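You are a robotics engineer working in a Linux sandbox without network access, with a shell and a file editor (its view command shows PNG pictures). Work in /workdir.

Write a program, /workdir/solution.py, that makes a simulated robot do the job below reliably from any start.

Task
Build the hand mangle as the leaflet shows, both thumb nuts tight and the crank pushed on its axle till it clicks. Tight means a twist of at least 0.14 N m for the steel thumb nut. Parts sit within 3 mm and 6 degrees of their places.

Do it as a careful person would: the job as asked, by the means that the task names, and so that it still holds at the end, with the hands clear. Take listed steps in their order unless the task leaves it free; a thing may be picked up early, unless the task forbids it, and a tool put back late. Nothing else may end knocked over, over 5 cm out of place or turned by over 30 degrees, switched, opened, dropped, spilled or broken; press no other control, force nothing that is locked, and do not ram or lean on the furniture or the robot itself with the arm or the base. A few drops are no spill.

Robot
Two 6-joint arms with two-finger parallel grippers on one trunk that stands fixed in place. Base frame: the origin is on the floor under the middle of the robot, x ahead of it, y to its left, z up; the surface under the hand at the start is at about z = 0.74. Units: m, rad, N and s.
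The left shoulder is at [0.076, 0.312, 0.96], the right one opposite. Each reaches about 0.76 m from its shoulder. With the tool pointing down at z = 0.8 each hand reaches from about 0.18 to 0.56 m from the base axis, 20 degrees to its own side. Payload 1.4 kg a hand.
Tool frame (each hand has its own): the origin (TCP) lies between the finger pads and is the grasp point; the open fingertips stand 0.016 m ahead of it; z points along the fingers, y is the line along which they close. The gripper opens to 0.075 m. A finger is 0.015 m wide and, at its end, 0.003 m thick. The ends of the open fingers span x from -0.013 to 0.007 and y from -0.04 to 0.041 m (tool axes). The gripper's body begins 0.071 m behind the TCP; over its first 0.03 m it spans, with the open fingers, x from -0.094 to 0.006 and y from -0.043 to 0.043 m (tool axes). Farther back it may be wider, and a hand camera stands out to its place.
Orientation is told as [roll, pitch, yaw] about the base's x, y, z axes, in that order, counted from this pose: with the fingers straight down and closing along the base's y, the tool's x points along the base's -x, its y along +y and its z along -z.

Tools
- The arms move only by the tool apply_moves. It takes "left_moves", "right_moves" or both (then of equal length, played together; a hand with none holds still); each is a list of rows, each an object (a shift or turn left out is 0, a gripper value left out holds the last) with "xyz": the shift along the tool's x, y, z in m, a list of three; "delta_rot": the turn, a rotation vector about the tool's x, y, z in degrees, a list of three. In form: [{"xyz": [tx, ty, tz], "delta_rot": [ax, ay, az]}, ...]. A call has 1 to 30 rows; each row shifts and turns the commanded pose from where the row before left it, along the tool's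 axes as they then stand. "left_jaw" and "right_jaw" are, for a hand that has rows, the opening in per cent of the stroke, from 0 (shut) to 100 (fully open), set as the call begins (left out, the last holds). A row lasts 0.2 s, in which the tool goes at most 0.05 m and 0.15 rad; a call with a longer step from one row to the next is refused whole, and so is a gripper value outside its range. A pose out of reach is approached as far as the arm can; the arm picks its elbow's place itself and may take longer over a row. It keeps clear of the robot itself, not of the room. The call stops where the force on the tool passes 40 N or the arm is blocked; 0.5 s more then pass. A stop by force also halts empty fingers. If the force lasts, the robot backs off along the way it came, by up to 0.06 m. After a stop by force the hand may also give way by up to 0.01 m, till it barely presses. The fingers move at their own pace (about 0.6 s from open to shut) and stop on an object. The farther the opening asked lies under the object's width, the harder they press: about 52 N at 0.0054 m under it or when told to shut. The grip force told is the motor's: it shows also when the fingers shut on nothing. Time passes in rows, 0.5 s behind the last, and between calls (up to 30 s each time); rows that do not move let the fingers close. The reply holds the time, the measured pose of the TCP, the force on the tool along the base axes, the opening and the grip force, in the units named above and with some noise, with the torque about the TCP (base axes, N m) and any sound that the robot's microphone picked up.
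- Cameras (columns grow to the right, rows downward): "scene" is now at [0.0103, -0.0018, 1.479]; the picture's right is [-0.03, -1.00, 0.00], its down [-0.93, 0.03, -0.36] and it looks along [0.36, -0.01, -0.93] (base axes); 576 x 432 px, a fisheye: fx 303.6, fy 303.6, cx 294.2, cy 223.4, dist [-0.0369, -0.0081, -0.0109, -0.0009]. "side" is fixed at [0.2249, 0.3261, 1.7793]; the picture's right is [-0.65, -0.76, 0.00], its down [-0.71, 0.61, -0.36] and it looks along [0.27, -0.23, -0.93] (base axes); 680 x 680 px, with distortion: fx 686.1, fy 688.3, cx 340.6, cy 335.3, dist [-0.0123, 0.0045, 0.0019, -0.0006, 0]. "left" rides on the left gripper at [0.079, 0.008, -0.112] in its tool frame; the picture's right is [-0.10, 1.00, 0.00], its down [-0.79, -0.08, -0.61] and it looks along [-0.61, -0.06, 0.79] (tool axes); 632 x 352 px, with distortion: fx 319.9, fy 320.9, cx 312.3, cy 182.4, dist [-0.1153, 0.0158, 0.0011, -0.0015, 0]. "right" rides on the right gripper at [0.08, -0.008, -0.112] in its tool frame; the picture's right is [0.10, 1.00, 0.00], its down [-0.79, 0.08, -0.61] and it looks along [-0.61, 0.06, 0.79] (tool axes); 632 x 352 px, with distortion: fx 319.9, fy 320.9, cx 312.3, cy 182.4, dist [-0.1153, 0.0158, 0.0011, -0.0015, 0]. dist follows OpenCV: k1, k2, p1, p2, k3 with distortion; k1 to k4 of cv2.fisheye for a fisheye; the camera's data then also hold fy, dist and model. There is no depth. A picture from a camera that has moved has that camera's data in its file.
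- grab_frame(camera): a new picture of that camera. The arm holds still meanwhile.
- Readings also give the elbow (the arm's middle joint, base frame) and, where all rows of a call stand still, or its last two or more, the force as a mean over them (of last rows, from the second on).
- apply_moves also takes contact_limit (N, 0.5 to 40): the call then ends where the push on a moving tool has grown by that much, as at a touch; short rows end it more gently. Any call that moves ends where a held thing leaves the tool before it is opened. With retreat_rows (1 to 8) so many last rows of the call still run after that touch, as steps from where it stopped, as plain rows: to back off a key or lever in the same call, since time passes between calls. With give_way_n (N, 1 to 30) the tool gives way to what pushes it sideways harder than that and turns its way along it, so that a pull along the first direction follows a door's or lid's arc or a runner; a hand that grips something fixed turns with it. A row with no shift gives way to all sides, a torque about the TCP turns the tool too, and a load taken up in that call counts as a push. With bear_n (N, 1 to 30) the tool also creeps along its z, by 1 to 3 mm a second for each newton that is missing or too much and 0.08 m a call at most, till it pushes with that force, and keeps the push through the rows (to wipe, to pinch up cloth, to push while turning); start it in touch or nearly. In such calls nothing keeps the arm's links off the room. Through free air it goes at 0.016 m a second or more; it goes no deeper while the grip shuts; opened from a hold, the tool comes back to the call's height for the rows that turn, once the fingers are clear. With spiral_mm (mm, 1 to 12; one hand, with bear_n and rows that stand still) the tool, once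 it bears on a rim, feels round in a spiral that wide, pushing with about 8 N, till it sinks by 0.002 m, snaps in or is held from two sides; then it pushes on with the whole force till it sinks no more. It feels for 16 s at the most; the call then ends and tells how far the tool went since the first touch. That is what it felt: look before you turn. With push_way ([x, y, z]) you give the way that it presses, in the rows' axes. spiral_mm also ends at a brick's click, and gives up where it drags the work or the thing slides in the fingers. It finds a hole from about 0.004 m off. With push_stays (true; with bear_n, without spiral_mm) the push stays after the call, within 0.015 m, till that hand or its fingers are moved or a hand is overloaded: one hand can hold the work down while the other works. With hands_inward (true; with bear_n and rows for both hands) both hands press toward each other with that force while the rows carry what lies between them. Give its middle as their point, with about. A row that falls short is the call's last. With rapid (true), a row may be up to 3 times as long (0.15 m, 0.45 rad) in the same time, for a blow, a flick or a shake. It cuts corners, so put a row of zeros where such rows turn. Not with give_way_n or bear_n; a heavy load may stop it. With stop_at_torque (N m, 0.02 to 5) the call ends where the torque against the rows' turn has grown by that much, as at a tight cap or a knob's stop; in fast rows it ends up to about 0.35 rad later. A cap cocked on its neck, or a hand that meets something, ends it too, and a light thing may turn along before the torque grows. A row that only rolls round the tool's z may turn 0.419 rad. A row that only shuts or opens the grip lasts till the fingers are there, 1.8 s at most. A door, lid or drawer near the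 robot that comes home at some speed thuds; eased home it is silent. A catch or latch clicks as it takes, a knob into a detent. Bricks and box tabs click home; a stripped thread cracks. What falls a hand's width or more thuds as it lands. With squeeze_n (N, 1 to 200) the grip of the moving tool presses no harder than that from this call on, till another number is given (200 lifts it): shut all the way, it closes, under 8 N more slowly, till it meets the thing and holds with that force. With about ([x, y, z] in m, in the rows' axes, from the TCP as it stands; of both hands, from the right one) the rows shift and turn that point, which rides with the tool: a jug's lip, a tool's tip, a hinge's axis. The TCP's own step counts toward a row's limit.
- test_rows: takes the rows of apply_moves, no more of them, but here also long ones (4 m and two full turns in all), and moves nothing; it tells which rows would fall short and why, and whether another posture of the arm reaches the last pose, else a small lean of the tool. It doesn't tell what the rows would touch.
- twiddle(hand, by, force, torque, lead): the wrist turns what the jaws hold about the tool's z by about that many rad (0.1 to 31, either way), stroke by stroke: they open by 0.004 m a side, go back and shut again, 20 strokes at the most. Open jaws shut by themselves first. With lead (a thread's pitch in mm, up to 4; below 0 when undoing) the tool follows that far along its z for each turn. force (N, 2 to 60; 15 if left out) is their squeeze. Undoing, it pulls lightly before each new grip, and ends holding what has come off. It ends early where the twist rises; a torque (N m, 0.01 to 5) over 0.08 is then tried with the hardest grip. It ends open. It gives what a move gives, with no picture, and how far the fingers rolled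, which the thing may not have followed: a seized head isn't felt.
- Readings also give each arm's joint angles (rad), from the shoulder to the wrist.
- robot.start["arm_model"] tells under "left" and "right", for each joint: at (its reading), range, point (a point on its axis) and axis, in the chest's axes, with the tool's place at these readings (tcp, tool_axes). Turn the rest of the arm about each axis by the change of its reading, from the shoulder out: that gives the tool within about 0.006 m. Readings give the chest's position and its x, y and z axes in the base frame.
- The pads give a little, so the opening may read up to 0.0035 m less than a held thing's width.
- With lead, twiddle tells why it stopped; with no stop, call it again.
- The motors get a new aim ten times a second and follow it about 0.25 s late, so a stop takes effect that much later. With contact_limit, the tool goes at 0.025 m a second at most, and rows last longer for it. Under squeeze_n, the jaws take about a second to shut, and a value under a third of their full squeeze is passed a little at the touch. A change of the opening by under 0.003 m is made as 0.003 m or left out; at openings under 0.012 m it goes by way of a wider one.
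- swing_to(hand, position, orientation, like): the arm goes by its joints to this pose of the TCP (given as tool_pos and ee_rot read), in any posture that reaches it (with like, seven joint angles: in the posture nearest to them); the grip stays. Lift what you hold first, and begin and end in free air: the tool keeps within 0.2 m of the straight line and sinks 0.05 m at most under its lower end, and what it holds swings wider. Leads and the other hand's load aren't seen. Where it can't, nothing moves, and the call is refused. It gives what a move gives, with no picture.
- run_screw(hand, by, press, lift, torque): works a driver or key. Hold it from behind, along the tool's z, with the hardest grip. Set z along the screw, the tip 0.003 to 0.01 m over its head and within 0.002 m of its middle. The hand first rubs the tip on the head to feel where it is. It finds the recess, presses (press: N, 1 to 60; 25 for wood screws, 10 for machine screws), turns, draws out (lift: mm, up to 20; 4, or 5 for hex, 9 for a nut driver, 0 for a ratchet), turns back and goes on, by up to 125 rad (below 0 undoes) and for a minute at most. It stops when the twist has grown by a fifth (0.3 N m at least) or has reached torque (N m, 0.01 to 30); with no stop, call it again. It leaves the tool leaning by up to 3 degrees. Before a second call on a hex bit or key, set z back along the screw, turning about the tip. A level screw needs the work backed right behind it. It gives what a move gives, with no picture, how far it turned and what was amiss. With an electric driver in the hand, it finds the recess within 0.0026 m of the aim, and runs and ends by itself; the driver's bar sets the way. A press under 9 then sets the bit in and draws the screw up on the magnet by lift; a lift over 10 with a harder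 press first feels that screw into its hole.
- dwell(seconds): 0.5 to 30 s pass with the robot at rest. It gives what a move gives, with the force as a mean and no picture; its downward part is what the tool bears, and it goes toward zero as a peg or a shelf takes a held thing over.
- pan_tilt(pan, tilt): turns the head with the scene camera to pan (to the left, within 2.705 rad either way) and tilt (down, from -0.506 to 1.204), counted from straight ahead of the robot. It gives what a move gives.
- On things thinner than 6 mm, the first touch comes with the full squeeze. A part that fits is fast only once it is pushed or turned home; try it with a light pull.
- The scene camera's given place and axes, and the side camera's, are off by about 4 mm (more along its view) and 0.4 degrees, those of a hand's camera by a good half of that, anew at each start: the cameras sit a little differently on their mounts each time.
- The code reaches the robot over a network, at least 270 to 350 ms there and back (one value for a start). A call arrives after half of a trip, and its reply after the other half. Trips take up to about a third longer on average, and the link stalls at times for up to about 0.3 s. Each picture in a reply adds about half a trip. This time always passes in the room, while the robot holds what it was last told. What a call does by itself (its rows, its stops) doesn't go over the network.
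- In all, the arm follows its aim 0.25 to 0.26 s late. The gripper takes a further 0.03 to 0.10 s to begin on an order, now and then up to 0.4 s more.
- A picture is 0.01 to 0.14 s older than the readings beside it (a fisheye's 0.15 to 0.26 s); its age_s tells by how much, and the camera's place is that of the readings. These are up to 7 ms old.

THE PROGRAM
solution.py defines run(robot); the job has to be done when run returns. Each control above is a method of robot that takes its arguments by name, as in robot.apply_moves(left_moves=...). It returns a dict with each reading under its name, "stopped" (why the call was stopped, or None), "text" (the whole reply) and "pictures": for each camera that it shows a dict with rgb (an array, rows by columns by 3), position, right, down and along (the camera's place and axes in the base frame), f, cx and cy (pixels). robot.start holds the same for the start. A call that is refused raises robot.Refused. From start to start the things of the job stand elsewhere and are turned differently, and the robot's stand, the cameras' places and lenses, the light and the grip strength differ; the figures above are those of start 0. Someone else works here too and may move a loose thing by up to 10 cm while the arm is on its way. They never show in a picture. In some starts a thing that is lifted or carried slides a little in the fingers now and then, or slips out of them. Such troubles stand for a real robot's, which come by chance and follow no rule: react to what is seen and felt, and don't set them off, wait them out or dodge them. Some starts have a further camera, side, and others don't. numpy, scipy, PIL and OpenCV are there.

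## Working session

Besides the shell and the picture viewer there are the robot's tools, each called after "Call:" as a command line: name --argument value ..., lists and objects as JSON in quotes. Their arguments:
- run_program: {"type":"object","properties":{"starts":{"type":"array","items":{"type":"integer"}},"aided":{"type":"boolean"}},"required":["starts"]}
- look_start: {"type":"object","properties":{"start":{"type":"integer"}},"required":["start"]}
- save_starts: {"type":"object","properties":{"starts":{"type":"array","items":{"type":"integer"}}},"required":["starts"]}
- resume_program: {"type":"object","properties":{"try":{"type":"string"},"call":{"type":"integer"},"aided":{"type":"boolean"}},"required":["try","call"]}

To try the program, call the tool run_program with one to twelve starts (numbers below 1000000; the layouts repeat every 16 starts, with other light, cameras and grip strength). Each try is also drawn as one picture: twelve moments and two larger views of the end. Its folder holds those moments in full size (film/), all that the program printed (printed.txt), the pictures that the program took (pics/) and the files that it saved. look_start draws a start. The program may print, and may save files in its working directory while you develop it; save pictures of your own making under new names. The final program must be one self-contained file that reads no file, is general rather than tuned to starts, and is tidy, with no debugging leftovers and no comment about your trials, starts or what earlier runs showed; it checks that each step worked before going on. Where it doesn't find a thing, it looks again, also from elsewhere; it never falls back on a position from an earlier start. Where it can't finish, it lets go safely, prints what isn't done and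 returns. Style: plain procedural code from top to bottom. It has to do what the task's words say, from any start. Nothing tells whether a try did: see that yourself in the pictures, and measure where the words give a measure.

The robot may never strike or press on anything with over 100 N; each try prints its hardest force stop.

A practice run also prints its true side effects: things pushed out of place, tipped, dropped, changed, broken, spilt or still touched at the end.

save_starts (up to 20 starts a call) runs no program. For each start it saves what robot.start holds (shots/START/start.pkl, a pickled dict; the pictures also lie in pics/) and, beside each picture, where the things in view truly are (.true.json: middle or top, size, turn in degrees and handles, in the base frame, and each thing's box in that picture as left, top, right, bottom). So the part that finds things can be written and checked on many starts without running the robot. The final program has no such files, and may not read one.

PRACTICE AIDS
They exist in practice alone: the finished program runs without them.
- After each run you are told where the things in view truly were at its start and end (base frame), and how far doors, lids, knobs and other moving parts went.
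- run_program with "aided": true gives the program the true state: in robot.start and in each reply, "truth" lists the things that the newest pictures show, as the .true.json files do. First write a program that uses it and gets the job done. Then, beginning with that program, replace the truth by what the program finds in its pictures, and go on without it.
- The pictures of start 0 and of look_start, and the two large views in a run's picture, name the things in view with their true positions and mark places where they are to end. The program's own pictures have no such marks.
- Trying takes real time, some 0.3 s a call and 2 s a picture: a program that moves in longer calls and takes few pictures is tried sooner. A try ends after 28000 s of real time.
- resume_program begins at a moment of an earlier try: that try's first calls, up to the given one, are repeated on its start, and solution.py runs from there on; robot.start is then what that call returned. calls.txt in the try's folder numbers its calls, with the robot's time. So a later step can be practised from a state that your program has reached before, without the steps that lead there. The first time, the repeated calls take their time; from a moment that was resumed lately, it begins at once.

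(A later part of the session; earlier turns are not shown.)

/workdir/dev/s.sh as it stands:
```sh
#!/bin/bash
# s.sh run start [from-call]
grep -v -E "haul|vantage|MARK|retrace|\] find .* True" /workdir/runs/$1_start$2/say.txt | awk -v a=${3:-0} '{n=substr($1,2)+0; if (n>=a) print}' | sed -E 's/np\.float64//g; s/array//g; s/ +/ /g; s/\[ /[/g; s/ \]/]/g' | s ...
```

Call:
run_program --starts '[16,17,18,19,20,21,22,24,26,27,29,30]' --aided true

```text
start 16: the program ran to its end; ended at 2972 s after 1085 calls; force stops 0; side effects: none; picture: runs/017_start16/film.png
truly, at the start (base frame, m): drip pan middle [0.595, -0.265, 0.76], turned 0.0 degrees; side frame middle [0.65, 0.265, 0.798], turned 0.0 degrees; lower bearing middle [0.524, 0.233, 0.76], turned 48.0 degrees; upper bearing middle [0.369, 0.231, 0.765], turned -175.0 degrees; rubber buffer middle [0.493, 0.109, 0.759], turned -171.0 degrees; side frame middle [0.575, 0.265, 0.798], turned 0.0 degrees; lower bearing middle [0.348, 0.11, 0.76], turned -114.0 degrees; upper bearing middle [0.441, 0.283, 0.765], turned 85.0 degrees; rubber buffer middle [0.464, -0.029, 0.759], turned 147.0 degrees; lower roller middle [0.53, 0.411, 0.768], turned -90.0 degrees; upper roller middle [0.519, 0.347, 0.768], turned -90.0 degrees; pressure bar middle [0.405, 0.06, 0.766], turned -90.0 degrees; feed apron middle [0.595, -0.185, 0.779], turned 0.0 degrees; steel thumb nut middle [0.384, -0.148, 0.759], turned 179.0 degrees; steel thumb nut middle [0.464, -0.326, 0.751], turned -114.0 degrees; mangle crank middle [0.458, -0.17, 0.763], turned -90.0 degrees
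truly, at the end (base frame, m): drip pan middle [0.425, 0.026, 0.782], turned 84.0 degrees; side frame middle [0.414, -0.069, 0.82], turned 84.0 degrees; lower bearing middle [0.434, 0.124, 0.804], turned 84.0 degrees; upper bearing middle [0.414, -0.069, 0.865], turned 84.0 degrees; rubber buffer middle [0.434, 0.124, 0.879], turned -156.0 degrees; side frame middle [0.434, 0.124, 0.82], turned -96.0 degrees; lower bearing middle [0.413, -0.069, 0.804], turned 84.0 degrees; upper bearing middle [0.434, 0.124, 0.865], turned 84.0 degrees; rubber buffer middle [0.414, -0.07, 0.877], turned 124.0 degrees; lower roller middle [0.424, 0.029, 0.815], turned 174.0 degrees; upper roller middle [0.423, 0.017, 0.849], turned -6.0 degrees; pressure bar middle [0.424, 0.028, 0.893], turned -96.0 degrees; feed apron middle [0.403, -0.143, 0.779], turned -6.0 degrees; steel thumb nut middle [0.397, -0.067, 0.909], turned -152.0 degrees; steel thumb nut middle [0.452, 0.122, 0.909], turned -19.0 degrees; mangle crank middle [0.264, -0.197, 0.763], turned -96.0 degrees
time up 14

start 17: the program ran to its end; ended at 2079 s after 790 calls; force stops 0; side effects: none; picture: runs/017_start17/film.png
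truly, at the start (base frame, m): drip pan middle [0.595, -0.365, 0.76], turned 0.0 degrees; side frame middle [0.65, 0.165, 0.798], turned 0.0 degrees; lower bearing middle [0.333, 0.089, 0.756], turned 104.0 degrees; upper bearing middle [0.524, 0.193, 0.765], turned 47.0 degrees; rubber buffer middle [0.428, -0.345, 0.759], turned 119.0 degrees; side frame middle [0.575, 0.165, 0.798], turned 0.0 degrees; lower bearing middle [0.484, 0.047, 0.76], turned -165.0 degrees; upper bearing middle [0.347, -0.155, 0.765], turned -168.0 degrees; rubber buffer middle [0.654, -0.435, 0.748], turned 138.0 degrees; lower roller middle [0.53, 0.311, 0.768], turned -90.0 degrees; upper roller middle [0.519, 0.247, 0.768], turned -90.0 degrees; pressure bar middle [0.405, -0.04, 0.766], turned -90.0 degrees; feed apron middle [0.592, -0.233, 0.779], turned 163.0 degrees; steel thumb nut middle [0.466, -0.399, 0.759], turned -27.0 degrees; steel thumb nut middle [0.428, -0.19, 0.759], turned -26.0 degrees; mangle crank middle [0.458, -0.27, 0.763], turned -90.0 degrees
truly, at the end (base frame, m): drip pan middle [0.58, -0.032, 0.782], turned 89.0 degrees; side frame middle [0.578, -0.128, 0.82], turned 89.0 degrees; lower bearing middle [0.581, 0.067, 0.804], turned -91.0 degrees; upper bearing middle [0.581, 0.067, 0.865], turned 89.0 degrees; rubber buffer middle [0.408, -0.343, 0.759], turned 119.0 degrees; side frame middle [0.58, 0.067, 0.82], turned -91.0 degrees; lower bearing middle [0.579, -0.127, 0.804], turned 89.0 degrees; upper bearing middle [0.376, -0.299, 0.765], turned 90.0 degrees; rubber buffer middle [0.633, -0.298, 0.759], turned -165.0 degrees; lower roller middle [0.58, -0.029, 0.815], turned 179.0 degrees; upper roller middle [0.578, -0.043, 0.849], turned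 -1.0 degrees; pressure bar middle [0.389, -0.037, 0.766], turned -91.0 degrees; feed apron middle [0.567, -0.202, 0.779], turned 179.0 degrees; steel thumb nut middle [0.445, -0.397, 0.759], turned -28.0 degrees; steel thumb nut middle [0.41, -0.188, 0.759], turned -27.0 degrees; mangle crank middle [0.439, -0.268, 0.763], turned -91.0 degrees
Not done: putting in the upper bearing failed; the steps after it are not done.

start 18: the program ran to its end; ended at 3749 s after 1393 calls; force stops 0; side effects: none; picture: runs/017_start18/film.png
truly, at the start (base frame, m): drip pan middle [0.689, -0.38, 0.76], turned -26.0 degrees; side frame middle [0.65, 0.165, 0.798], turned 0.0 degrees; lower bearing middle [0.334, 0.143, 0.755], turned -99.0 degrees; upper bearing middle [0.329, -0.043, 0.758], turned 8.0 degrees; rubber buffer middle [0.477, 0.081, 0.759], turned -118.0 degrees; side frame middle [0.575, 0.165, 0.798], turned 0.0 degrees; lower bearing middle [0.355, 0.223, 0.76], turned -58.0 degrees; upper bearing middle [0.332, -0.092, 0.759], turned 53.0 degrees; rubber buffer middle [0.536, -0.414, 0.759], turned -135.0 degrees; lower roller middle [0.53, 0.311, 0.768], turned -90.0 degrees; upper roller middle [0.519, 0.247, 0.768], turned -90.0 degrees; pressure bar middle [0.405, -0.04, 0.766], turned -90.0 degrees; feed apron middle [0.595, -0.285, 0.779], turned 0.0 degrees; steel thumb nut middle [0.405, -0.342, 0.759], turned 61.0 degrees; steel thumb nut middle [0.328, -0.31, 0.752], turned 94.0 degrees; mangle crank middle [0.458, -0.27, 0.763], turned -90.0 degrees
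truly, at the end (base frame, m): drip pan middle [0.425, 0.024, 0.782], turned -96.0 degrees; side frame middle [0.415, -0.074, 0.82], turned 84.0 degrees; lower bearing middle [0.414, -0.074, 0.804], turned 84.0 degrees; upper bearing middle [0.415, -0.075, 0.865], turned -96.0 degrees; rubber buffer middle [0.434, 0.12, 0.877], turned -55.0 degrees; side frame middle [0.435, 0.119, 0.82], turned -96.0 degrees; lower bearing middle [0.434, 0.12, 0.804], turned -96.0 degrees; upper bearing middle [0.435, 0.12, 0.865], turned 84.0 degrees; rubber buffer middle [0.414, -0.075, 0.877], turned -149.0 degrees; lower roller middle [0.424, 0.024, 0.815], turned 174.0 degrees; upper roller middle [0.424, 0.013, 0.849], turned -6.0 degrees; pressure bar middle [0.426, 0.022, 0.892], turned -96.0 degrees; feed apron middle [0.318, -0.301, 0.779], turned -6.0 degrees; steel thumb nut middle [0.453, 0.117, 0.915], turned -94.0 degrees; steel thumb nut middle [0.209, -0.104, 0.764], turned 87.0 degrees; mangle crank middle [0.264, -0.202, 0.763], turned -96.0 degrees
time up 13

start 19: the program ran to its end; ended at 1052 s after 428 calls; force stops 0; side effects: none; picture: runs/017_start19/film.png
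truly, at the start (base frame, m): drip pan middle [0.511, -0.351, 0.76], turned 99.0 degrees; side frame middle [0.6, 0.215, 0.798], turned 0.0 degrees; lower bearing middle [0.485, 0.204, 0.76], turned 82.0 degrees; upper bearing middle [0.422, 0.239, 0.765], turned -62.0 degrees; rubber buffer middle [0.296, 0.078, 0.759], turned 68.0 degrees; side frame middle [0.525, 0.215, 0.798], turned 0.0 degrees; lower bearing middle [0.312, 0.323, 0.76], turned -64.0 degrees; upper bearing middle [0.438, 0.067, 0.765], turned -130.0 degrees; rubber buffer middle [0.266, -0.149, 0.748], turned 68.0 degrees; lower roller middle [0.48, 0.361, 0.768], turned -90.0 degrees; upper roller middle [0.469, 0.297, 0.768], turned -90.0 degrees; pressure bar middle [0.355, 0.01, 0.766], turned -90.0 degrees; feed apron middle [0.642, -0.292, 0.779], turned 41.0 degrees; steel thumb nut middle [0.391, -0.349, 0.759], turned 50.0 degrees; steel thumb nut middle [0.47, -0.156, 0.759], turned -5.0 degrees; mangle crank middle [0.408, -0.22, 0.763], turned -90.0 degrees
truly, at the end (base frame, m): drip pan middle [0.495, -0.308, 0.76], turned -180.0 degrees; side frame middle [0.579, 0.215, 0.798], turned 0.0 degrees; lower bearing middle [0.464, 0.205, 0.76], turned 82.0 degrees; upper bearing middle [0.401, 0.241, 0.765], turned -63.0 degrees; rubber buffer middle [0.387, 0.171, 0.759], turned 47.0 degrees; side frame middle [0.504, 0.216, 0.798], turned 0.0 degrees; lower bearing middle [0.292, 0.326, 0.76], turned -64.0 degrees; upper bearing middle [0.416, 0.069, 0.765], turned -131.0 degrees; rubber buffer middle [0.32, -0.243, 0.759], turned 22.0 degrees; lower roller middle [0.46, 0.362, 0.768], turned -90.0 degrees; upper roller middle [0.448, 0.298, 0.768], turned -90.0 degrees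; pressure bar middle [0.332, 0.012, 0.766], turned -90.0 degrees; feed apron middle [0.645, -0.31, 0.762], turned 43.0 degrees; steel thumb nut middle [0.365, -0.347, 0.759], turned 50.0 degrees; steel thumb nut middle [0.446, -0.155, 0.759], turned -5.0 degrees; mangle crank middle [0.384, -0.218, 0.763], turned -90.0 degrees
Not done: putting in the pan failed; the steps after it are not done.

start 20: the program ran to its end; ended at 354 s after 143 calls; force stops 0; side effects: none; picture: runs/017_start20/film.png
truly, at the start (base frame, m): drip pan middle [0.631, -0.392, 0.76], turned -172.0 degrees; side frame middle [0.6, 0.165, 0.798], turned 0.0 degrees; lower bearing middle [0.284, 0.057, 0.755], turned 144.0 degrees; upper bearing middle [0.313, 0.237, 0.765], turned 82.0 degrees; rubber buffer middle [0.428, -0.126, 0.759], turned 101.0 degrees; side frame middle [0.525, 0.165, 0.798], turned 0.0 degrees; lower bearing middle [0.426, 0.042, 0.76], turned 31.0 degrees; upper bearing middle [0.445, 0.198, 0.765], turned -170.0 degrees; rubber buffer middle [0.43, -0.429, 0.748], turned -16.0 degrees; lower roller middle [0.48, 0.311, 0.768], turned -90.0 degrees; upper roller middle [0.469, 0.247, 0.768], turned -90.0 degrees; pressure bar middle [0.355, -0.04, 0.766], turned -90.0 degrees; feed apron middle [0.624, -0.266, 0.779], turned 89.0 degrees; steel thumb nut middle [0.492, -0.188, 0.759], turned 94.0 degrees; steel thumb nut middle [0.297, -0.197, 0.759], turned 129.0 degrees; mangle crank middle [0.408, -0.27, 0.763], turned -90.0 degrees
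truly, at the end (base frame, m): drip pan middle [0.619, -0.388, 0.76], turned -172.0 degrees; side frame middle [0.586, 0.169, 0.798], turned 0.0 degrees; lower bearing middle [0.397, 0.122, 0.76], turned 0.0 degrees; upper bearing middle [0.299, 0.241, 0.765], turned 82.0 degrees; rubber buffer middle [0.414, -0.122, 0.759], turned 101.0 degrees; side frame middle [0.511, 0.169, 0.798], turned 0.0 degrees; lower bearing middle [0.412, 0.046, 0.76], turned 31.0 degrees; upper bearing middle [0.431, 0.202, 0.765], turned -170.0 degrees; rubber buffer middle [0.396, -0.355, 0.759], turned -18.0 degrees; lower roller middle [0.466, 0.315, 0.768], turned -90.0 degrees; upper roller middle [0.455, 0.251, 0.768], turned -90.0 degrees; pressure bar middle [0.341, -0.036, 0.766], turned -90.0 degrees; feed apron middle [0.61, -0.262, 0.779], turned 89.0 degrees; steel thumb nut middle [0.478, -0.184, 0.759], turned 94.0 degrees; steel thumb nut middle [0.46, -0.356, 0.759], turned 106.0 degrees; mangle crank middle [0.394, -0.266, 0.763], turned -90.0 degrees
Not done: putting in the pan failed; the steps after it are not done.

start 21: the program ran to its end; ended at 2046 s after 775 calls; force stops 0; side effects: none; picture: runs/017_start21/film.png
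truly, at the start (base frame, m): drip pan middle [0.607, -0.343, 0.76], turned 1.0 degrees; side frame middle [0.6, 0.215, 0.798], turned 0.0 degrees; lower bearing middle [0.393, 0.151, 0.76], turned 9.0 degrees; upper bearing middle [0.368, 0.224, 0.765], turned -7.0 degrees; rubber buffer middle [0.275, -0.304, 0.748], turned 91.0 degrees; side frame middle [0.525, 0.215, 0.798], turned 0.0 degrees; lower bearing middle [0.297, 0.051, 0.76], turned 176.0 degrees; upper bearing middle [0.27, 0.237, 0.754], turned 26.0 degrees; rubber buffer middle [0.377, -0.302, 0.759], turned 47.0 degrees; lower roller middle [0.48, 0.361, 0.768], turned -90.0 degrees; upper roller middle [0.469, 0.297, 0.768], turned -90.0 degrees; pressure bar middle [0.355, 0.01, 0.766], turned -90.0 degrees; feed apron middle [0.545, -0.235, 0.779], turned 0.0 degrees; steel thumb nut middle [0.284, -0.104, 0.751], turned -155.0 degrees; steel thumb nut middle [0.279, -0.167, 0.752], turned -88.0 degrees; mangle crank middle [0.408, -0.22, 0.763], turned -90.0 degrees
truly, at the end (base frame, m): drip pan middle [0.533, 0.016, 0.782], turned 90.0 degrees; side frame middle [0.533, -0.081, 0.82], turned 90.0 degrees; lower bearing middle [0.533, 0.113, 0.804], turned -90.0 degrees; upper bearing middle [0.533, -0.081, 0.865], turned 90.0 degrees; rubber buffer middle [0.534, 0.113, 0.879], turned -101.0 degrees; side frame middle [0.533, 0.113, 0.82], turned -90.0 degrees; lower bearing middle [0.533, -0.081, 0.804], turned 90.0 degrees; upper bearing middle [0.533, 0.113, 0.865], turned 90.0 degrees; rubber buffer middle [0.532, -0.081, 0.88], turned -16.0 degrees; lower roller middle [0.533, 0.016, 0.815], turned 180.0 degrees; upper roller middle [0.534, 0.004, 0.849], turned 0.0 degrees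; pressure bar middle [0.347, 0.004, 0.766], turned -90.0 degrees; feed apron middle [0.524, -0.156, 0.779], turned 0.0 degrees; steel thumb nut middle [0.325, -0.262, 0.759], turned 105.0 degrees; steel thumb nut middle [0.59, -0.283, 0.759], turned 89.0 degrees; mangle crank middle [0.397, -0.224, 0.763], turned -90.0 degrees
Not done: putting in the bar failed; the steps after it are not done.

start 22: the program ran to its end; ended at 2553 s after 983 calls; force stops 0; side effects: mangle nut0 is still touched; picture: runs/017_start22/film.png
truly, at the start (base frame, m): drip pan middle [0.642, -0.454, 0.76], turned -147.0 degrees; side frame middle [0.65, 0.115, 0.798], turned 0.0 degrees; lower bearing middle [0.473, -0.173, 0.76], turned -164.0 degrees; upper bearing middle [0.507, 0.137, 0.765], turned -89.0 degrees; rubber buffer middle [0.333, -0.316, 0.748], turned 129.0 degrees; side frame middle [0.575, 0.115, 0.798], turned 0.0 degrees; lower bearing middle [0.347, -0.033, 0.76], turned -88.0 degrees; upper bearing middle [0.464, -0.043, 0.765], turned 18.0 degrees; rubber buffer middle [0.517, -0.384, 0.759], turned -29.0 degrees; lower roller middle [0.53, 0.261, 0.768], turned -90.0 degrees; upper roller middle [0.519, 0.197, 0.768], turned -90.0 degrees; pressure bar middle [0.405, -0.09, 0.766], turned -90.0 degrees; feed apron middle [0.587, -0.29, 0.779], turned -9.0 degrees; steel thumb nut middle [0.407, -0.48, 0.752], turned 180.0 degrees; steel thumb nut middle [0.456, -0.451, 0.759], turned 175.0 degrees; mangle crank middle [0.458, -0.32, 0.763], turned -90.0 degrees
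truly, at the end (base frame, m): drip pan middle [0.422, 0.024, 0.782], turned -96.0 degrees; side frame middle [0.411, -0.07, 0.82], turned 84.0 degrees; lower bearing middle [0.411, -0.071, 0.804], turned 84.0 degrees; upper bearing middle [0.432, 0.123, 0.865], turned -96.0 degrees; rubber buffer middle [0.432, 0.123, 0.877], turned 121.0 degrees; side frame middle [0.432, 0.123, 0.82], turned -96.0 degrees; lower bearing middle [0.432, 0.122, 0.804], turned 84.0 degrees; upper bearing middle [0.411, -0.07, 0.865], turned -96.0 degrees; rubber buffer middle [0.412, -0.07, 0.877], turned -46.0 degrees; lower roller middle [0.422, 0.026, 0.815], turned 174.0 degrees; upper roller middle [0.42, 0.016, 0.849], turned -6.0 degrees; pressure bar middle [0.423, 0.027, 0.892], turned -96.0 degrees; feed apron middle [0.398, -0.141, 0.779], turned -6.0 degrees; steel thumb nut middle [0.45, 0.121, 0.909], turned 83.0 degrees; steel thumb nut middle [0.394, -0.068, 0.909], turned -84.0 degrees; mangle crank middle [0.261, -0.198, 0.763], turned -96.0 degrees
solution.py:2769: RuntimeWarning: invalid value encountered in arccos
  return round(np.degrees(np.arccos(-T[2, 2])))
time up 14

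start 24: the program ran to its end; ended at 2736 s after 1139 calls; force stops 0; side effects: none; picture: runs/017_start24/film.png
truly, at the start (base frame, m): drip pan middle [0.556, -0.294, 0.76], turned -158.0 degrees; side frame middle [0.65, 0.265, 0.798], turned 0.0 degrees; lower bearing middle [0.348, 0.099, 0.76], turned 134.0 degrees; upper bearing middle [0.406, 0.241, 0.765], turned -85.0 degrees; rubber buffer middle [0.455, -0.025, 0.759], turned 176.0 degrees; side frame middle [0.575, 0.265, 0.798], turned 0.0 degrees; lower bearing middle [0.325, 0.222, 0.749], turned 100.0 degrees; upper bearing middle [0.332, 0.332, 0.759], turned -124.0 degrees; rubber buffer middle [0.352, -0.211, 0.759], turned -77.0 degrees; lower roller middle [0.53, 0.411, 0.768], turned -90.0 degrees; upper roller middle [0.519, 0.347, 0.768], turned -90.0 degrees; pressure bar middle [0.405, 0.06, 0.766], turned -90.0 degrees; feed apron middle [0.624, -0.125, 0.779], turned -23.0 degrees; steel thumb nut middle [0.329, 0.008, 0.748], turned -70.0 degrees; steel thumb nut middle [0.415, -0.274, 0.759], turned -76.0 degrees; mangle crank middle [0.458, -0.17, 0.763], turned -90.0 degrees
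truly, at the end (base frame, m): drip pan middle [0.436, 0.024, 0.782], turned -97.0 degrees; side frame middle [0.448, 0.121, 0.82], turned -96.0 degrees; lower bearing middle [0.426, -0.072, 0.804], turned 84.0 degrees; upper bearing middle [0.371, 0.224, 0.764], turned -31.0 degrees; rubber buffer middle [0.378, 0.236, 0.764], turned -40.0 degrees; side frame middle [0.426, -0.072, 0.82], turned 84.0 degrees; lower bearing middle [0.448, 0.121, 0.804], turned -96.0 degrees; upper bearing middle [0.426, -0.072, 0.865], turned -96.0 degrees; rubber buffer middle [0.206, -0.22, 0.759], turned -149.0 degrees; lower roller middle [0.437, 0.023, 0.815], turned 174.0 degrees; upper roller middle [0.437, 0.013, 0.849], turned -6.0 degrees; pressure bar middle [0.247, 0.035, 0.766], turned -96.0 degrees; feed apron middle [0.444, -0.172, 0.779], turned -29.0 degrees; steel thumb nut middle [0.217, -0.123, 0.759], turned 149.0 degrees; steel thumb nut middle [0.221, -0.298, 0.759], turned -82.0 degrees; mangle crank middle [0.274, -0.199, 0.763], turned -96.0 degrees
time up 9

start 26: the program ran to its end; ended at 539 s after 200 calls; force stops 0; side effects: none; picture: runs/017_start26/film.png
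truly, at the start (base frame, m): drip pan middle [0.565, -0.347, 0.76], turned 35.0 degrees; side frame middle [0.6, 0.215, 0.798], turned 0.0 degrees; lower bearing middle [0.435, -0.007, 0.76], turned 6.0 degrees; upper bearing middle [0.301, 0.137, 0.765], turned 3.0 degrees; rubber buffer middle [0.28, -0.071, 0.749], turned 97.0 degrees; side frame middle [0.525, 0.215, 0.798], turned 0.0 degrees; lower bearing middle [0.31, 0.328, 0.76], turned 13.0 degrees; upper bearing middle [0.299, -0.145, 0.765], turned 6.0 degrees; rubber buffer middle [0.275, 0.049, 0.748], turned 142.0 degrees; lower roller middle [0.48, 0.361, 0.768], turned -90.0 degrees; upper roller middle [0.469, 0.297, 0.768], turned -90.0 degrees; pressure bar middle [0.355, 0.01, 0.766], turned -90.0 degrees; feed apron middle [0.545, -0.235, 0.779], turned 0.0 degrees; steel thumb nut middle [0.282, -0.266, 0.751], turned 52.0 degrees; steel thumb nut middle [0.394, -0.329, 0.759], turned 18.0 degrees; mangle crank middle [0.408, -0.22, 0.763], turned -90.0 degrees
truly, at the end (base frame, m): drip pan middle [0.565, -0.347, 0.76], turned 35.0 degrees; side frame middle [0.6, 0.215, 0.798], turned 0.0 degrees; lower bearing middle [0.435, -0.007, 0.76], turned 6.0 degrees; upper bearing middle [0.44, -0.15, 0.765], turned 0.0 degrees; rubber buffer middle [0.601, -0.184, 0.759], turned 142.0 degrees; side frame middle [0.525, 0.215, 0.798], turned 0.0 degrees; lower bearing middle [0.31, 0.328, 0.76], turned 13.0 degrees; upper bearing middle [0.472, -0.311, 0.765], turned -60.0 degrees; rubber buffer middle [0.346, -0.15, 0.759], turned -98.0 degrees; lower roller middle [0.48, 0.361, 0.768], turned -90.0 degrees; upper roller middle [0.469, 0.297, 0.768], turned -90.0 degrees; pressure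 bar middle [0.355, 0.01, 0.766], turned -90.0 degrees; feed apron middle [0.411, 0.2, 0.779], turned 0.0 degrees; steel thumb nut middle [0.514, -0.155, 0.759], turned 22.0 degrees; steel thumb nut middle [0.394, -0.329, 0.759], turned 18.0 degrees; mangle crank middle [0.408, -0.22, 0.763], turned -90.0 degrees
Not done: the work board could not be drawn within reach.

start 27: the program ran to its end; ended at 935 s after 417 calls; force stops 0; side effects: none; picture: runs/017_start27/film.png
truly, at the start (base frame, m): drip pan middle [0.548, -0.405, 0.76], turned -76.0 degrees; side frame middle [0.6, 0.165, 0.798], turned 0.0 degrees; lower bearing middle [0.483, 0.182, 0.76], turned 18.0 degrees; upper bearing middle [0.276, 0.143, 0.758], turned -133.0 degrees; rubber buffer middle [0.404, -0.359, 0.759], turned -2.0 degrees; side frame middle [0.525, 0.165, 0.798], turned 0.0 degrees; lower bearing middle [0.279, 0.007, 0.749], turned 6.0 degrees; upper bearing middle [0.437, 0.002, 0.765], turned -131.0 degrees; rubber buffer middle [0.284, -0.125, 0.748], turned -145.0 degrees; lower roller middle [0.48, 0.311, 0.768], turned -90.0 degrees; upper roller middle [0.469, 0.247, 0.768], turned -90.0 degrees; pressure bar middle [0.355, -0.04, 0.766], turned -90.0 degrees; feed apron middle [0.545, -0.285, 0.779], turned 0.0 degrees; steel thumb nut middle [0.281, -0.323, 0.751], turned 100.0 degrees; steel thumb nut middle [0.41, -0.151, 0.759], turned 166.0 degrees; mangle crank middle [0.408, -0.27, 0.763], turned -90.0 degrees
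truly, at the end (base frame, m): drip pan middle [0.517, -0.357, 0.76], turned 0.0 degrees; side frame middle [0.582, 0.167, 0.798], turned 0.0 degrees; lower bearing middle [0.465, 0.184, 0.76], turned 18.0 degrees; upper bearing middle [0.325, 0.155, 0.765], turned 120.0 degrees; rubber buffer middle [0.386, -0.357, 0.759], turned -2.0 degrees; side frame middle [0.507, 0.167, 0.798], turned 0.0 degrees; lower bearing middle [0.39, 0.187, 0.76], turned 0.0 degrees; upper bearing middle [0.419, 0.004, 0.765], turned -131.0 degrees; rubber buffer middle [0.394, -0.035, 0.759], turned 60.0 degrees; lower roller middle [0.462, 0.313, 0.768], turned -90.0 degrees; upper roller middle [0.451, 0.249, 0.768], turned -90.0 degrees; pressure bar middle [0.337, -0.038, 0.766], turned -90.0 degrees; feed apron middle [0.519, -0.201, 0.779], turned 0.0 degrees; steel thumb nut middle [0.389, 0.112, 0.759], turned -121.0 degrees; steel thumb nut middle [0.392, -0.149, 0.759], turned 166.0 degrees; mangle crank middle [0.39, -0.268, 0.763], turned -90.0 degrees
Not done: putting in the pan failed; the steps after it are not done.

start 29: the program ran to its end; ended at 373 s after 141 calls; force stops 2, the hardest at 44 N; side effects: none; picture: runs/017_start29/film.png
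truly, at the start (base frame, m): drip pan middle [0.555, -0.279, 0.76], turned -166.0 degrees; side frame middle [0.6, 0.265, 0.798], turned 0.0 degrees; lower bearing middle [0.431, 0.089, 0.76], turned -85.0 degrees; upper bearing middle [0.386, 0.293, 0.765], turned -149.0 degrees; rubber buffer middle [0.306, -0.184, 0.759], turned 18.0 degrees; side frame middle [0.525, 0.265, 0.798], turned 0.0 degrees; lower bearing middle [0.414, 0.022, 0.76], turned -118.0 degrees; upper bearing middle [0.282, 0.116, 0.759], turned 148.0 degrees; rubber buffer middle [0.448, -0.102, 0.759], turned -16.0 degrees; lower roller middle [0.48, 0.411, 0.768], turned -90.0 degrees; upper roller middle [0.469, 0.347, 0.768], turned -90.0 degrees; pressure bar middle [0.355, 0.06, 0.766], turned -90.0 degrees; feed apron middle [0.545, -0.185, 0.779], turned 0.0 degrees; steel thumb nut middle [0.414, -0.265, 0.759], turned -71.0 degrees; steel thumb nut middle [0.338, -0.133, 0.759], turned 152.0 degrees; mangle crank middle [0.408, -0.17, 0.763], turned -90.0 degrees
truly, at the end (base frame, m): drip pan middle [0.555, -0.279, 0.76], turned -166.0 degrees; side frame middle [0.6, 0.265, 0.798], turned 0.0 degrees; lower bearing middle [0.431, 0.089, 0.76], turned -85.0 degrees; upper bearing middle [0.441, 0.285, 0.765], turned -148.0 degrees; rubber buffer middle [0.345, -0.197, 0.759], turned -18.0 degrees; side frame middle [0.525, 0.265, 0.798], turned 0.0 degrees; lower bearing middle [0.414, 0.022, 0.76], turned -118.0 degrees; upper bearing middle [0.376, 0.221, 0.765], turned -90.0 degrees; rubber buffer middle [0.448, -0.102, 0.759], turned -16.0 degrees; lower roller middle [0.48, 0.411, 0.768], turned -90.0 degrees; upper roller middle [0.469, 0.347, 0.768], turned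 -90.0 degrees; pressure bar middle [0.355, 0.06, 0.766], turned -90.0 degrees; feed apron middle [0.557, -0.175, 0.783], turned 0.0 degrees; steel thumb nut middle [0.414, -0.265, 0.759], turned -71.0 degrees; steel thumb nut middle [0.338, -0.133, 0.759], turned 152.0 degrees; mangle crank middle [0.408, -0.17, 0.763], turned -90.0 degrees
The work board is not back in its place.
Not done: the work board could not be drawn within reach.

start 30: the program ran to its end; ended at 2817 s after 1164 calls; force stops 0; side effects: none; picture: runs/017_start30/film.png
truly, at the start (base frame, m): drip pan middle [0.662, -0.384, 0.76], turned -160.0 degrees; side frame middle [0.65, 0.165, 0.798], turned 0.0 degrees; lower bearing middle [0.326, 0.087, 0.754], turned 39.0 degrees; upper bearing middle [0.359, 0.18, 0.765], turned -7.0 degrees; rubber buffer middle [0.483, 0.071, 0.759], turned 173.0 degrees; side frame middle [0.575, 0.165, 0.798], turned 0.0 degrees; lower bearing middle [0.469, -0.09, 0.76], turned -88.0 degrees; upper bearing middle [0.333, 0.232, 0.759], turned -102.0 degrees; rubber buffer middle [0.369, -0.231, 0.759], turned 31.0 degrees; lower roller middle [0.53, 0.311, 0.768], turned -90.0 degrees; upper roller middle [0.519, 0.247, 0.768], turned -90.0 degrees; pressure bar middle [0.405, -0.04, 0.766], turned -90.0 degrees; feed apron middle [0.582, -0.214, 0.779], turned 5.0 degrees; steel thumb nut middle [0.33, -0.149, 0.751], turned 119.0 degrees; steel thumb nut middle [0.499, -0.367, 0.759], turned -80.0 degrees; mangle crank middle [0.458, -0.27, 0.763], turned -90.0 degrees
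truly, at the end (base frame, m): drip pan middle [0.426, 0.023, 0.782], turned -96.0 degrees; side frame middle [0.415, -0.073, 0.82], turned 84.0 degrees; lower bearing middle [0.436, 0.121, 0.804], turned -96.0 degrees; upper bearing middle [0.435, 0.12, 0.865], turned 84.0 degrees; rubber buffer middle [0.435, 0.12, 0.878], turned 50.0 degrees; side frame middle [0.435, 0.121, 0.82], turned -96.0 degrees; lower bearing middle [0.415, -0.073, 0.804], turned 84.0 degrees; upper bearing middle [0.414, -0.073, 0.865], turned -96.0 degrees; rubber buffer middle [0.376, 0.119, 0.781], turned 178.0 degrees; lower roller middle [0.425, 0.025, 0.815], turned 174.0 degrees; upper roller middle [0.424, 0.011, 0.849], turned -6.0 degrees; pressure bar middle [0.235, 0.035, 0.766], turned -96.0 degrees; feed apron middle [0.392, -0.158, 0.779], turned -1.0 degrees; steel thumb nut middle [0.274, -0.129, 0.759], turned -144.0 degrees; steel thumb nut middle [0.293, -0.301, 0.759], turned -87.0 degrees; mangle crank middle [0.263, -0.2, 0.763], turned -96.0 degrees
time up 9
```

```bash
cd /workdir
for s in 19 20 26 27 29; do echo "== $s"; grep -E "haul|DRAG|Stopped|STOPPED|SHORT|TROUBLE|REFUSED|freed|MARK drag" runs/017_start$s/say.txt | sed -E 's/np\.float64//g; s/array//g; s/ +/ /g' | cut -c1-170 | head -14; done
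```

```text
== 19
[211 620s] MARK drag 0 real 923 cpu 171 MB 269
[223 655s] haul [5.6 6.1] [-0.1 0.4 1.4] [ 0.1 -0.4 -0. ] [541.4 22.3 0.6] [1, 22]
[224 657s] haul [6.3 7.4] [-0. 0.3 1.6] [ 0. -0.3 0.1] [540.5 22.8 0.4] [2, 23]
[225 659s] haul [7. 8.6] [-0.1 0.4 0.9] [ 0.1 -0.4 0.1] [540.1 23.1 0.3] [2, 23]
[226 661s] haul [7.7 9.9] [-0.1 0.3 0.9] [ 0.1 -0.3 0.1] [539.6 23.2 -0.5] [2, 23]
[227 663s] haul [ 8.3 10.1] [-0. 0.2 1.1] [ 0. -0.2 0.3] [530.9 24.4 -20.7] [1, 20]
[228 665s] haul [ 8.7 10.1] [-0.1 0.4 1.7] [ 0.1 -0.4 0.4] [519.6 25.2 -40.2] [1, 20]
[229 667s] haul [9. 9.8] [-0.1 0.4 1.9] [ 0.1 -0.4 0.3] [505.4 26.7 -63.3] [1, 19]
[230 669s] haul [9.3 9.7] [-0.1 0.4 1.9] [ 0.1 -0.4 0.1] [492. 26.5 -79.7] [1, 20]
[231 671s] haul [9.6 9.6] [-0.1 0.3 1.7] [ 0.1 -0.3 -0. ] [478.6 26.4 -92.9] [1, 20]
[232 673s] haul [9.9 9.3] [-0.1 0.3 2. ] [ 0.1 -0.3 0.2] [ 463.1 26.6 -106.4] [1, 20]
[233 675s] haul [10.1 9.1] [-0.1 0.5 1.7] [ 0.1 -0.5 0.1] [ 447.8 26.7 -114.6] [1, 20]
[234 677s] haul [10.4 9.1] [-0.1 0.4 1.8] [ 0.1 -0.4 -0.3] [ 435.5 26.9 -117. ] [1, 20]
[235 679s] haul [10.8 9. ] [-0.1 0.3 1.9] [ 0.1 -0.3 -0. ] [ 423.1 27.3 -115.7] [1, 20]
== 20
[73 196s] MARK drag 0 real 537 cpu 79 MB 235
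[86 237s] haul [5.5 6.2] [-0.1 0.7 1.1] [ 0.1 -0.7 0.8] [540.7 -24.1 6.3] [1, 43]
[87 239s] haul [6.2 6.9] [-0.1 0.4 1. ] [ 0.1 -0.4 0.5] [535.5 -22.4 -5.5] [2, 42]
[88 242s] haul [6.8 7.5] [-0.1 0.3 0.6] [ 0.1 -0.3 0.8] [529.9 -20.6 -17.6] [2, 42]
[89 244s] haul [7.4 8. ] [-0.1 0.4 1.1] [ 0.1 -0.4 0.5] [524.2 -18.7 -30.2] [2, 41]
[90 246s] haul [8.1 8.5] [-0.1 0.3 1.4] [ 0.1 -0.3 0.8] [517.5 -16.3 -45.1] [2, 41]
[91 248s] haul [8.7 9.1] [-0.1 0.3 0.6] [ 0.1 -0.3 1. ] [511.8 -13.8 -55.6] [2, 41]
[92 250s] haul [9.4 9.4] [-0.1 0.3 1.1] [ 0.1 -0.3 0.6] [504.5 -11.3 -72.8] [2, 41]
[93 252s] haul [9.6 9.6] [-0. 0.2 1.4] [ 0. -0.2 1.1] [494.2 -5.5 -78.7] [1, 41]
[94 254s] haul [9.5 9.8] [-0. 0.1 1.6] [ 0. -0.1 0.9] [482. 1. -77.2] [1, 41]
[95 256s] haul [ 9.5 10. ] [-0. 0.1 1.6] [ 0. -0.1 1. ] [470.6 7.2 -75.9] [1, 41]
[96 258s] haul [ 9.2 10.1] [-0. 0. 1.6] [ 0. -0. 0.6] [457.4 14.3 -75. ] [1, 40]
[97 260s] haul [ 9.2 10.4] [ 0. -0.1 1.4] [-0. 0.1 0.9] [446.7 19.7 -78. ] [1, 41]
[98 262s] haul [ 8.9 10.2] [ 0. -0.1 1.3] [-0. 0.1 0.9] [431.2 25.5 -89.6] [1, 40]
== 26
[94 273s] STOPPED apply_moves stopped in row 9 (right hand): the held thing left the tool; the commanded pose is now the measured one
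[94 273s] Stopped in lay_down stopped in row 9 (right hand): the held thing left the tool; the commanded pose is now the measured one
[95 274s] freed
[145 410s] MARK drag 0 real 787 cpu 106 MB 260
[151 432s] Stopped in drag_board no hold on the board
[155 438s] freed
[155 438s] MARK drag 0 real 827 cpu 106 MB 260
[162 457s] Stopped in drag_board no hold on the board
[166 463s] freed
[166 463s] MARK drag 0 real 872 cpu 106 MB 260
[172 478s] Stopped in drag_board no hold on the board
[176 485s] freed
[197 530s] DRAG True 7.996683347006974 [539.9 19.2 752.6 0. 0. 1. ] [545. 20. 751.]
== 27
[106 287s] Stopped in lay_down does not come down
[116 308s] freed
[126 336s] Stopped in lay_down does not come down
[136 356s] freed
[182 477s] MARK drag 0 real 956 cpu 117 MB 251
[194 514s] haul [5.5 5.6] [-0.1 0.6 0.3] [ 0.1 -0.6 0.3] [538.6 -25.8 -5.8] [11, 41]
[195 516s] haul [6.1 6. ] [-0.1 0.3 0.4] [ 0.1 -0.3 0.1] [531.4 -23.6 -21.8] [11, 41]
[196 519s] haul [6.7 6.6] [-0. 0.2 0.3] [ 0. -0.2 0.2] [525.4 -21.8 -35.9] [11, 41]
[197 521s] haul [7.4 7.1] [-0.1 0.4 0.7] [ 0.1 -0.4 0.3] [519.6 -19.9 -48.5] [12, 41]
[198 523s] haul [8.1 7.7] [-0.1 0.3 0.6] [ 0.1 -0.3 0.1] [513.7 -17.8 -61.9] [12, 41]
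[199 524s] haul [8.8 7.9] [-0. 0.3 0.5] [ 0. -0.3 0.3] [505.5 -15. -80.7] [11, 40]
[200 526s] haul [9.3 7.9] [-0. 0.2 0.8] [ 0. -0.2 0.1] [495.7 -11.1 -97.5] [11, 40]
[201 528s] haul [9.6 7.9] [-0. 0.1 0.7] [ 0. -0.1 0.4] [ 483.7 -5.8 -108.6] [11, 40]
[202 530s] haul [9.9 7.8] [ 0. -0.1 0.7] [-0. 0.1 -0.1] [ 471.7 -0.3 -118.1] [11, 40]
== 29
[63 181s] MARK drag 0 real 531 cpu 85 MB 241
[71 211s] STOPPED apply_moves stopped in row 8 (right hand): the force on the tool passed its limit at 44 N (the readings are from after the stop); the commanded pose is 
[71 211s] Stopped in drag_board stopped in row 8 (right hand): the force on the tool passed its limit at 44 N (the readings are from after the stop); the commanded pose i
[78 223s] freed
[78 223s] MARK drag 0 real 602 cpu 86 MB 241
[87 246s] STOPPED apply_moves stopped in row 6 (right hand): the force on the tool passed its limit at 42 N (the readings are from after the stop); the commanded pose is 
[87 246s] Stopped in drag_board stopped in row 6 (right hand): the force on the tool passed its limit at 42 N (the readings are from after the stop); the commanded pose i
[94 258s] freed
[94 258s] MARK drag 0 real 675 cpu 87 MB 241
[103 282s] Stopped in drag_board no hold on the board
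[107 288s] freed
[114 309s] Stopped in drag_board no hold on the board
[118 316s] freed
[125 335s] Stopped in drag_board no hold on the board
```

```bash
cd /workdir && ls -l --time-style=full-iso solution.py | cut -c30-; for s in 16 17 18 19 20 21 22 24 26 27 29 30; do echo $s $(stat -c '%w %y' runs/017_start$s/say.txt | cut -c12-19,47-55) $(stat -c '%y' runs/017_start$s/film.png | cut -c12-19) $(ls -tr runs/017_start$s/pics | head -1 | xargs -I{} stat -c '%y' runs/017_start$s/pics/{} | cut -c12-19) $(grep MARK runs/017_start$s/say.txt | tail -1); done; df -h /workdir | tail -1; du -sh runs
```

```text
33 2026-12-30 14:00:19.256894279 +0000 solution.py
16 14:04:24 15:27:20 00:00:00 00:00:00 [1064 2897s] MARK step nut_1 real 4945 cpu 364 MB 267
17 14:04:14 14:54:34 00:00:00 00:00:00 [789 2079s] MARK end real 3137 cpu 286 MB 244
18 14:04:17 15:27:15 00:00:00 00:00:00 [1306 3460s] MARK step 13 real 4824 cpu 361 MB 265
19 14:04:00 14:30:42 00:00:00 00:00:00 [428 1051s] MARK end real 1728 cpu 189 MB 269
20 14:03:48 14:18:39 00:00:00 00:00:00 [143 353s] MARK end real 1006 cpu 87 MB 235
21 14:03:30 14:55:54 00:00:00 00:00:00 [775 2046s] MARK end real 3244 cpu 259 MB 267
22 14:02:50 15:26:28 00:00:00 00:00:00 [969 2504s] MARK step nut_2 real 5005 cpu 178 MB 331
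24 14:03:50 15:26:48 00:00:00 00:00:00 [1139 2736s] MARK step 9 real 5103 cpu 241 MB 339
26 14:01:55 14:18:36 00:00:00 00:00:00 [200 539s] MARK end real 1030 cpu 108 MB 260
27 14:02:53 14:31:20 00:00:00 00:00:00 [417 935s] MARK end real 1793 cpu 139 MB 251
29 14:02:52 14:14:50 00:00:00 00:00:00 [141 372s] MARK end real 808 cpu 89 MB 241
30 14:04:07 15:27:11 00:00:00 00:00:00 [1157 2789s] MARK step 9 real 5078 cpu 294 MB 339
/dev/vda        252G   18G   64G  22% /
17G	runs
```

```bash
cd /workdir && for s in 19 20 27; do echo "== $s"; dev/s.sh 017 $s $(grep "MARK drag" runs/017_start$s/say.txt | head -1 | sed -E 's/\[([0-9]+).*/\1/') | cut -c1-190 | head -12; done
```

```text
== 19
[211 620s] STAGE apron [-278.4 451.7 16.9] up [-0. 0. 1.] None
[244 690s] DRAG True 9.92858468246146 [428.2 26.4 754.1 0. 0. -116.8] [427.8 23.8 751.]
[245 690s] PLAN 0 pan right score 0.33 w 56 drop 0.0 lean 0 0
[245 690s] STAGE pan [-34.7 -370.8 8.8] up [0. 0. 1.] ('right', 6.1, ([-8., -330., 0.]), ([0., 0., 1.]), 0, 0)
[253 714s] pick True o 55.1
[257 724s] Stopped in lay_down does not come down
[259 727s] putting pan [-40. -330. 0.] [0. 0. 1.]
[267 740s] laid [-31.1 -328.9 9.] true [-47.2 -328. 9.] yaw 174.0 tilt 0 e [16.1 -1. 0.]
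[267 740s] freed
[267 740s] PLAN 0 pan right score 0.32 w 56 drop 0.0 lean 0 0
[267 740s] STAGE pan [-31.1 -328.9 9.] up [0. 0. 1.] ('right', 5.9, ([-8., -330., 0.]), ([0., 0., 1.]), 30, 30)
[273 754s] pick True o 55.1
== 20
[73 196s] laid [-136. -328.7 8.] true [-136. -329. 8.] yaw -18.0 tilt 0 e [-0. 0.3 0.]
[108 275s] DRAG True 2.7233501567711556 [422.3 27.5 749.3 -0. 0. -107.7] [425. 25.1 751.]
[109 275s] PLAN 0 pan right score -5.37 w 56 drop 0.0 lean 10 10
[109 275s] STAGE pan [86.3 -362.3 9.1] up [0. -0. 1.] None
[109 275s] PLAN 0 pan right score -5.37 w 56 drop 0.0 lean 10 10
[109 275s] STAGE pan [86.3 -362.3 9.1] up [0. -0. 1.] None
[109 275s] PLAN 0 pan right score -5.37 w 56 drop 0.0 lean 10 10
[109 275s] STAGE pan [86.3 -362.3 9.1] up [0. -0. 1.] None
[109 275s] PLAN 0 pan right score -5.37 w 56 drop 0.0 lean 10 10
[109 275s] STAGE pan [86.3 -362.3 9.1] up [0. -0. 1.] None
[109 275s] checked below 0 0
[109 275s] PLAN 0 pan right score -5.37 w 56 drop 0.0 lean 10 10
== 27
[182 477s] laid [-133.9 -7.1 8.] true [-134. -7. 8.] yaw 60.0 tilt 0 e [0.1 -0.1 0.]
[216 550s] DRAG True 7.062832289553419 [424.6 25.1 752.2 -0. 0. -118.5] [424.8 22.8 751.]
[217 550s] PLAN 0 pan right score 0.33 w 56 drop 0.0 lean 1 0
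[217 550s] STAGE pan [4. -375.5 8.6] up [-0. -0. 1.] ('right', 6.1, ([-8., -330., 0.]), ([0., 0., 1.]), 1, 0)
[224 572s] pick True o 55.4
[232 586s] laid [-9.8 -330.4 9.] true [-8.6 -330.3 9.] yaw -7.0 tilt 0 e [-1.2 -0.1 -0.]
[232 586s] PLAN 0 pan right score 0.34 w 56 drop 0.0 lean 0 0
[232 586s] STAGE pan [-9.8 -330.4 9.] up [-0. -0. 1.] ('right', 5.6, ([-8., -330., 0.]), ([0., 0., 1.]), 0, 0)
[238 600s] pick True o 55.3
[242 608s] Stopped in lay_down does not come down
[244 610s] putting pan [-8. -330. 0.] [0. 0. 1.]
[248 618s] Stopped in lay_down does not come down
```

```bash
cd /workdir && dev/s.sh 017 27 216 | cut -c1-170 | sed -n 12,50p; echo; for s in 16 17 18 21 22 24 30; do grep -E "PLAN 0|STAGE pan|RELEASE pan" runs/017_start$s/say.txt | sed -E 's/np\.float64//g; s/array//g; s/ +/ /g' | cut -c1-120; done
```

```text
[250 621s] putting pan [-8. -330. 0.] [0. 0. 1.]
[254 628s] Stopped in lay_down does not come down
[256 631s] putting pan [-8. -330. 0.] [0. 0. 1.]
[260 639s] Stopped in lay_down does not come down
[262 642s] putting pan [-8. -330. 0.] [0. 0. 1.]
[270 654s] laid [-8.9 -331.7 9.] true [-1.4 -331.4 9.] yaw -6.0 tilt 0 e [-7.5 -0.2 -0.]
[270 654s] freed
[270 654s] PLAN 0 pan right score 0.21 w 56 drop 0.0 lean 0 0
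[270 654s] STAGE pan [-8.9 -331.7 9.] up [-0. 0. 1.] ('right', 5.3, ([-8., -330., 0.]), ([0., 0., 1.]), 40, 40)
[277 673s] pick True o 55.0
[285 685s] laid [-7.5 -329.7 9.] true [0.3 -329.2 9.] yaw -7.0 tilt 0 e [-7.8 -0.5 0.]
[285 685s] PLAN 0 pan right score 0.18 w 56 drop 0.0 lean 0 0
[285 685s] STAGE pan [-7.5 -329.7 9.] up [0. -0. 1.] ('right', 4.8, ([-8., -330., 0.]), ([0., 0., 1.]), 40, 40)
[291 698s] pick True o 55.0
[299 710s] laid [-6.8 -330.8 9.] true [0.6 -331.2 9.] yaw -7.0 tilt 0 e [-7.4 0.4 0.]
[299 710s] checked below 0 0
[299 710s] PLAN 0 pan right score 0.17 w 56 drop 0.0 lean 0 0
[299 710s] STAGE pan [-6.8 -330.8 9.] up [0. -0. 1.] ('right', 4.3, ([-8., -330., 0.]), ([0., 0., 1.]), 40, 40)
[305 724s] pick True o 55.0
[313 736s] laid [-7.9 -330.9 9.] true [-0.6 -330.3 9.] yaw -7.0 tilt 0 e [-7.3 -0.6 0.]
[313 736s] PLAN 0 pan right score 0.19 w 56 drop 0.0 lean 0 0
[313 736s] STAGE pan [-7.9 -330.9 9.] up [0. -0. 1.] ('right', 3.8, ([-8., -330., 0.]), ([0., 0., 1.]), 40, 40)
[319 749s] pick True o 55.1
[327 761s] laid [-8.2 -331.3 9.] true [-1.4 -331.4 9.] yaw -7.0 tilt 0 e [-6.8 0.1 0.]
[327 761s] PLAN 0 pan right score 0.19 w 56 drop 0.0 lean 0 0
[327 761s] STAGE pan [-8.2 -331.3 9.] up [0. -0. 1.] ('right', 3.3, ([-8., -330., 0.]), ([0., 0., 1.]), 40, 40)
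[333 774s] pick True o 55.1
[341 786s] laid [-8.1 -329.5 9.] true [-0.7 -329.3 9.] yaw -7.0 tilt 0 e [-7.4 -0.2 0.]
[341 786s] checked below 0 0
[341 786s] PLAN 0 pan right score 0.19 w 56 drop 0.0 lean 0 0
[341 786s] STAGE pan [-8.1 -329.5 9.] up [0. -0. 1.] ('right', 2.8, ([-8., -330., 0.]), ([0., 0., 1.]), 40, 40)
[347 800s] pick True o 55.0
[355 812s] laid [-7.8 -329.7 9.] true [-1.7 -329.4 9.] yaw -7.0 tilt 0 e [-6.2 -0.3 0.]
[355 812s] PLAN 0 pan right score 0.18 w 56 drop 0.0 lean 0 0
[355 812s] STAGE pan [-7.8 -329.7 9.] up [0. -0. 1.] ('right', 2.3, ([-8., -330., 0.]), ([0., 0., 1.]), 40, 40)
[361 825s] pick True o 55.1
[369 836s] laid [-10.3 -329.8 9.] true [-10.7 -329.5 9.] yaw -7.0 tilt 0 e [0.4 -0.3 0.]
[369 836s] PLAN 0 pan right score 0.23 w 56 drop 0.0 lean 0 0
[369 836s] STAGE pan [-10.3 -329.8 9.] up [0. -0. 1.] ('right', 1.8, ([-8., -330., 0.]), ([0., 0., 1.]), 40, 40)

[403 1146s] PLAN 0 pan right score 0.56 w 56 drop 0.0 lean 10 10
[428 1204s] RELEASE pan True 1.1 true [-2.6 -8.9 31. ] yaw 84.0 tilt 0 est-true [2.7 9.7 0.2]
[135 342s] PLAN 0 pan right score 0.56 w 56 drop 0.0 lean 10 10
[170 427s] RELEASE pan True 0.8 true [ 0.3 -3.1 31. ] yaw 84.0 tilt 0 est-true [-0.5 3.2 0.3]
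[39 120s] STAGE pan [ 93.3 -349.2 9. ] up [ 0. -0. 1.] ('right', 4.7, ([-136., 182., 0.]), ([0., 0., 1.]), 30, 30)
[287 753s] PLAN 0 pan left score 0.54 w 56 drop 0.0 lean 10 10
[323 842s] RELEASE pan True 1.7 true [-0.2 1.9 31. ] yaw -96.0 tilt 0 est-true [ 1.4 -2.2 -0.4]
[269 759s] PLAN 0 pan right score 0.55 w 56 drop 0.0 lean 10 10
[320 879s] RELEASE pan True 0.5 true [-1.1 0.8 31. ] yaw 84.0 tilt 0 est-true [ 1.3 -0.7 0.1]
[163 401s] PLAN 0 pan right score 0.45 w 56 drop 0.0 lean 10 10
[163 401s] STAGE pan [ 46.9 -373.5 8.7] up [-0. -0. 1.] None
[186 460s] PLAN 0 pan right score 0.19 w 56 drop 0.0 lean 0 0
[186 460s] STAGE pan [ 46.1 -373.6 8.8] up [0. 0. 1.] None
[219 532s] RELEASE pan True 1.8 true [ 0.2 -2.1 31. ] yaw -96.0 tilt 0 est-true [ 0.7 1.3 -0.8]
[219 581s] PLAN 0 pan right score 0.56 w 56 drop 0.0 lean 10 10
[232 611s] PLAN 0 pan right score 0.28 w 56 drop 0.0 lean 0 0
[232 611s] STAGE pan [ -36.7 -364.7 9. ] up [ 0. -0. 1.] ('right', 6.2, ([ -8., -330., 0.]), ([0., 0., 1.]), 20, 20)
[247 645s] PLAN 0 pan right score 0.55 w 56 drop 0.0 lean 10 10
[271 699s] RELEASE pan True 1.4 true [ 0. -0.1 31. ] yaw -97.0 tilt 0 est-true [-0.7 0.2 -0.2]
[135 371s] PLAN 0 pan right score 0.56 w 56 drop 0.0 lean 10 10
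[173 465s] RELEASE pan False False true [ 0.6 -6.1 34. ] yaw -96.0 tilt 2 est-true [ 0.2 2.7 -1.1]
[173 465s] PLAN 0 pan right score 0.54 w 56 drop 0.0 lean 12 10
[176 478s] PLAN 0 pan right score 0.55 w 56 drop 0.0 lean 12 10
[215 568s] RELEASE pan True 1.5 true [ 1.2 -2. 31. ] yaw -96.0 tilt 0 est-true [-1.3 2.3 -0.2]
```

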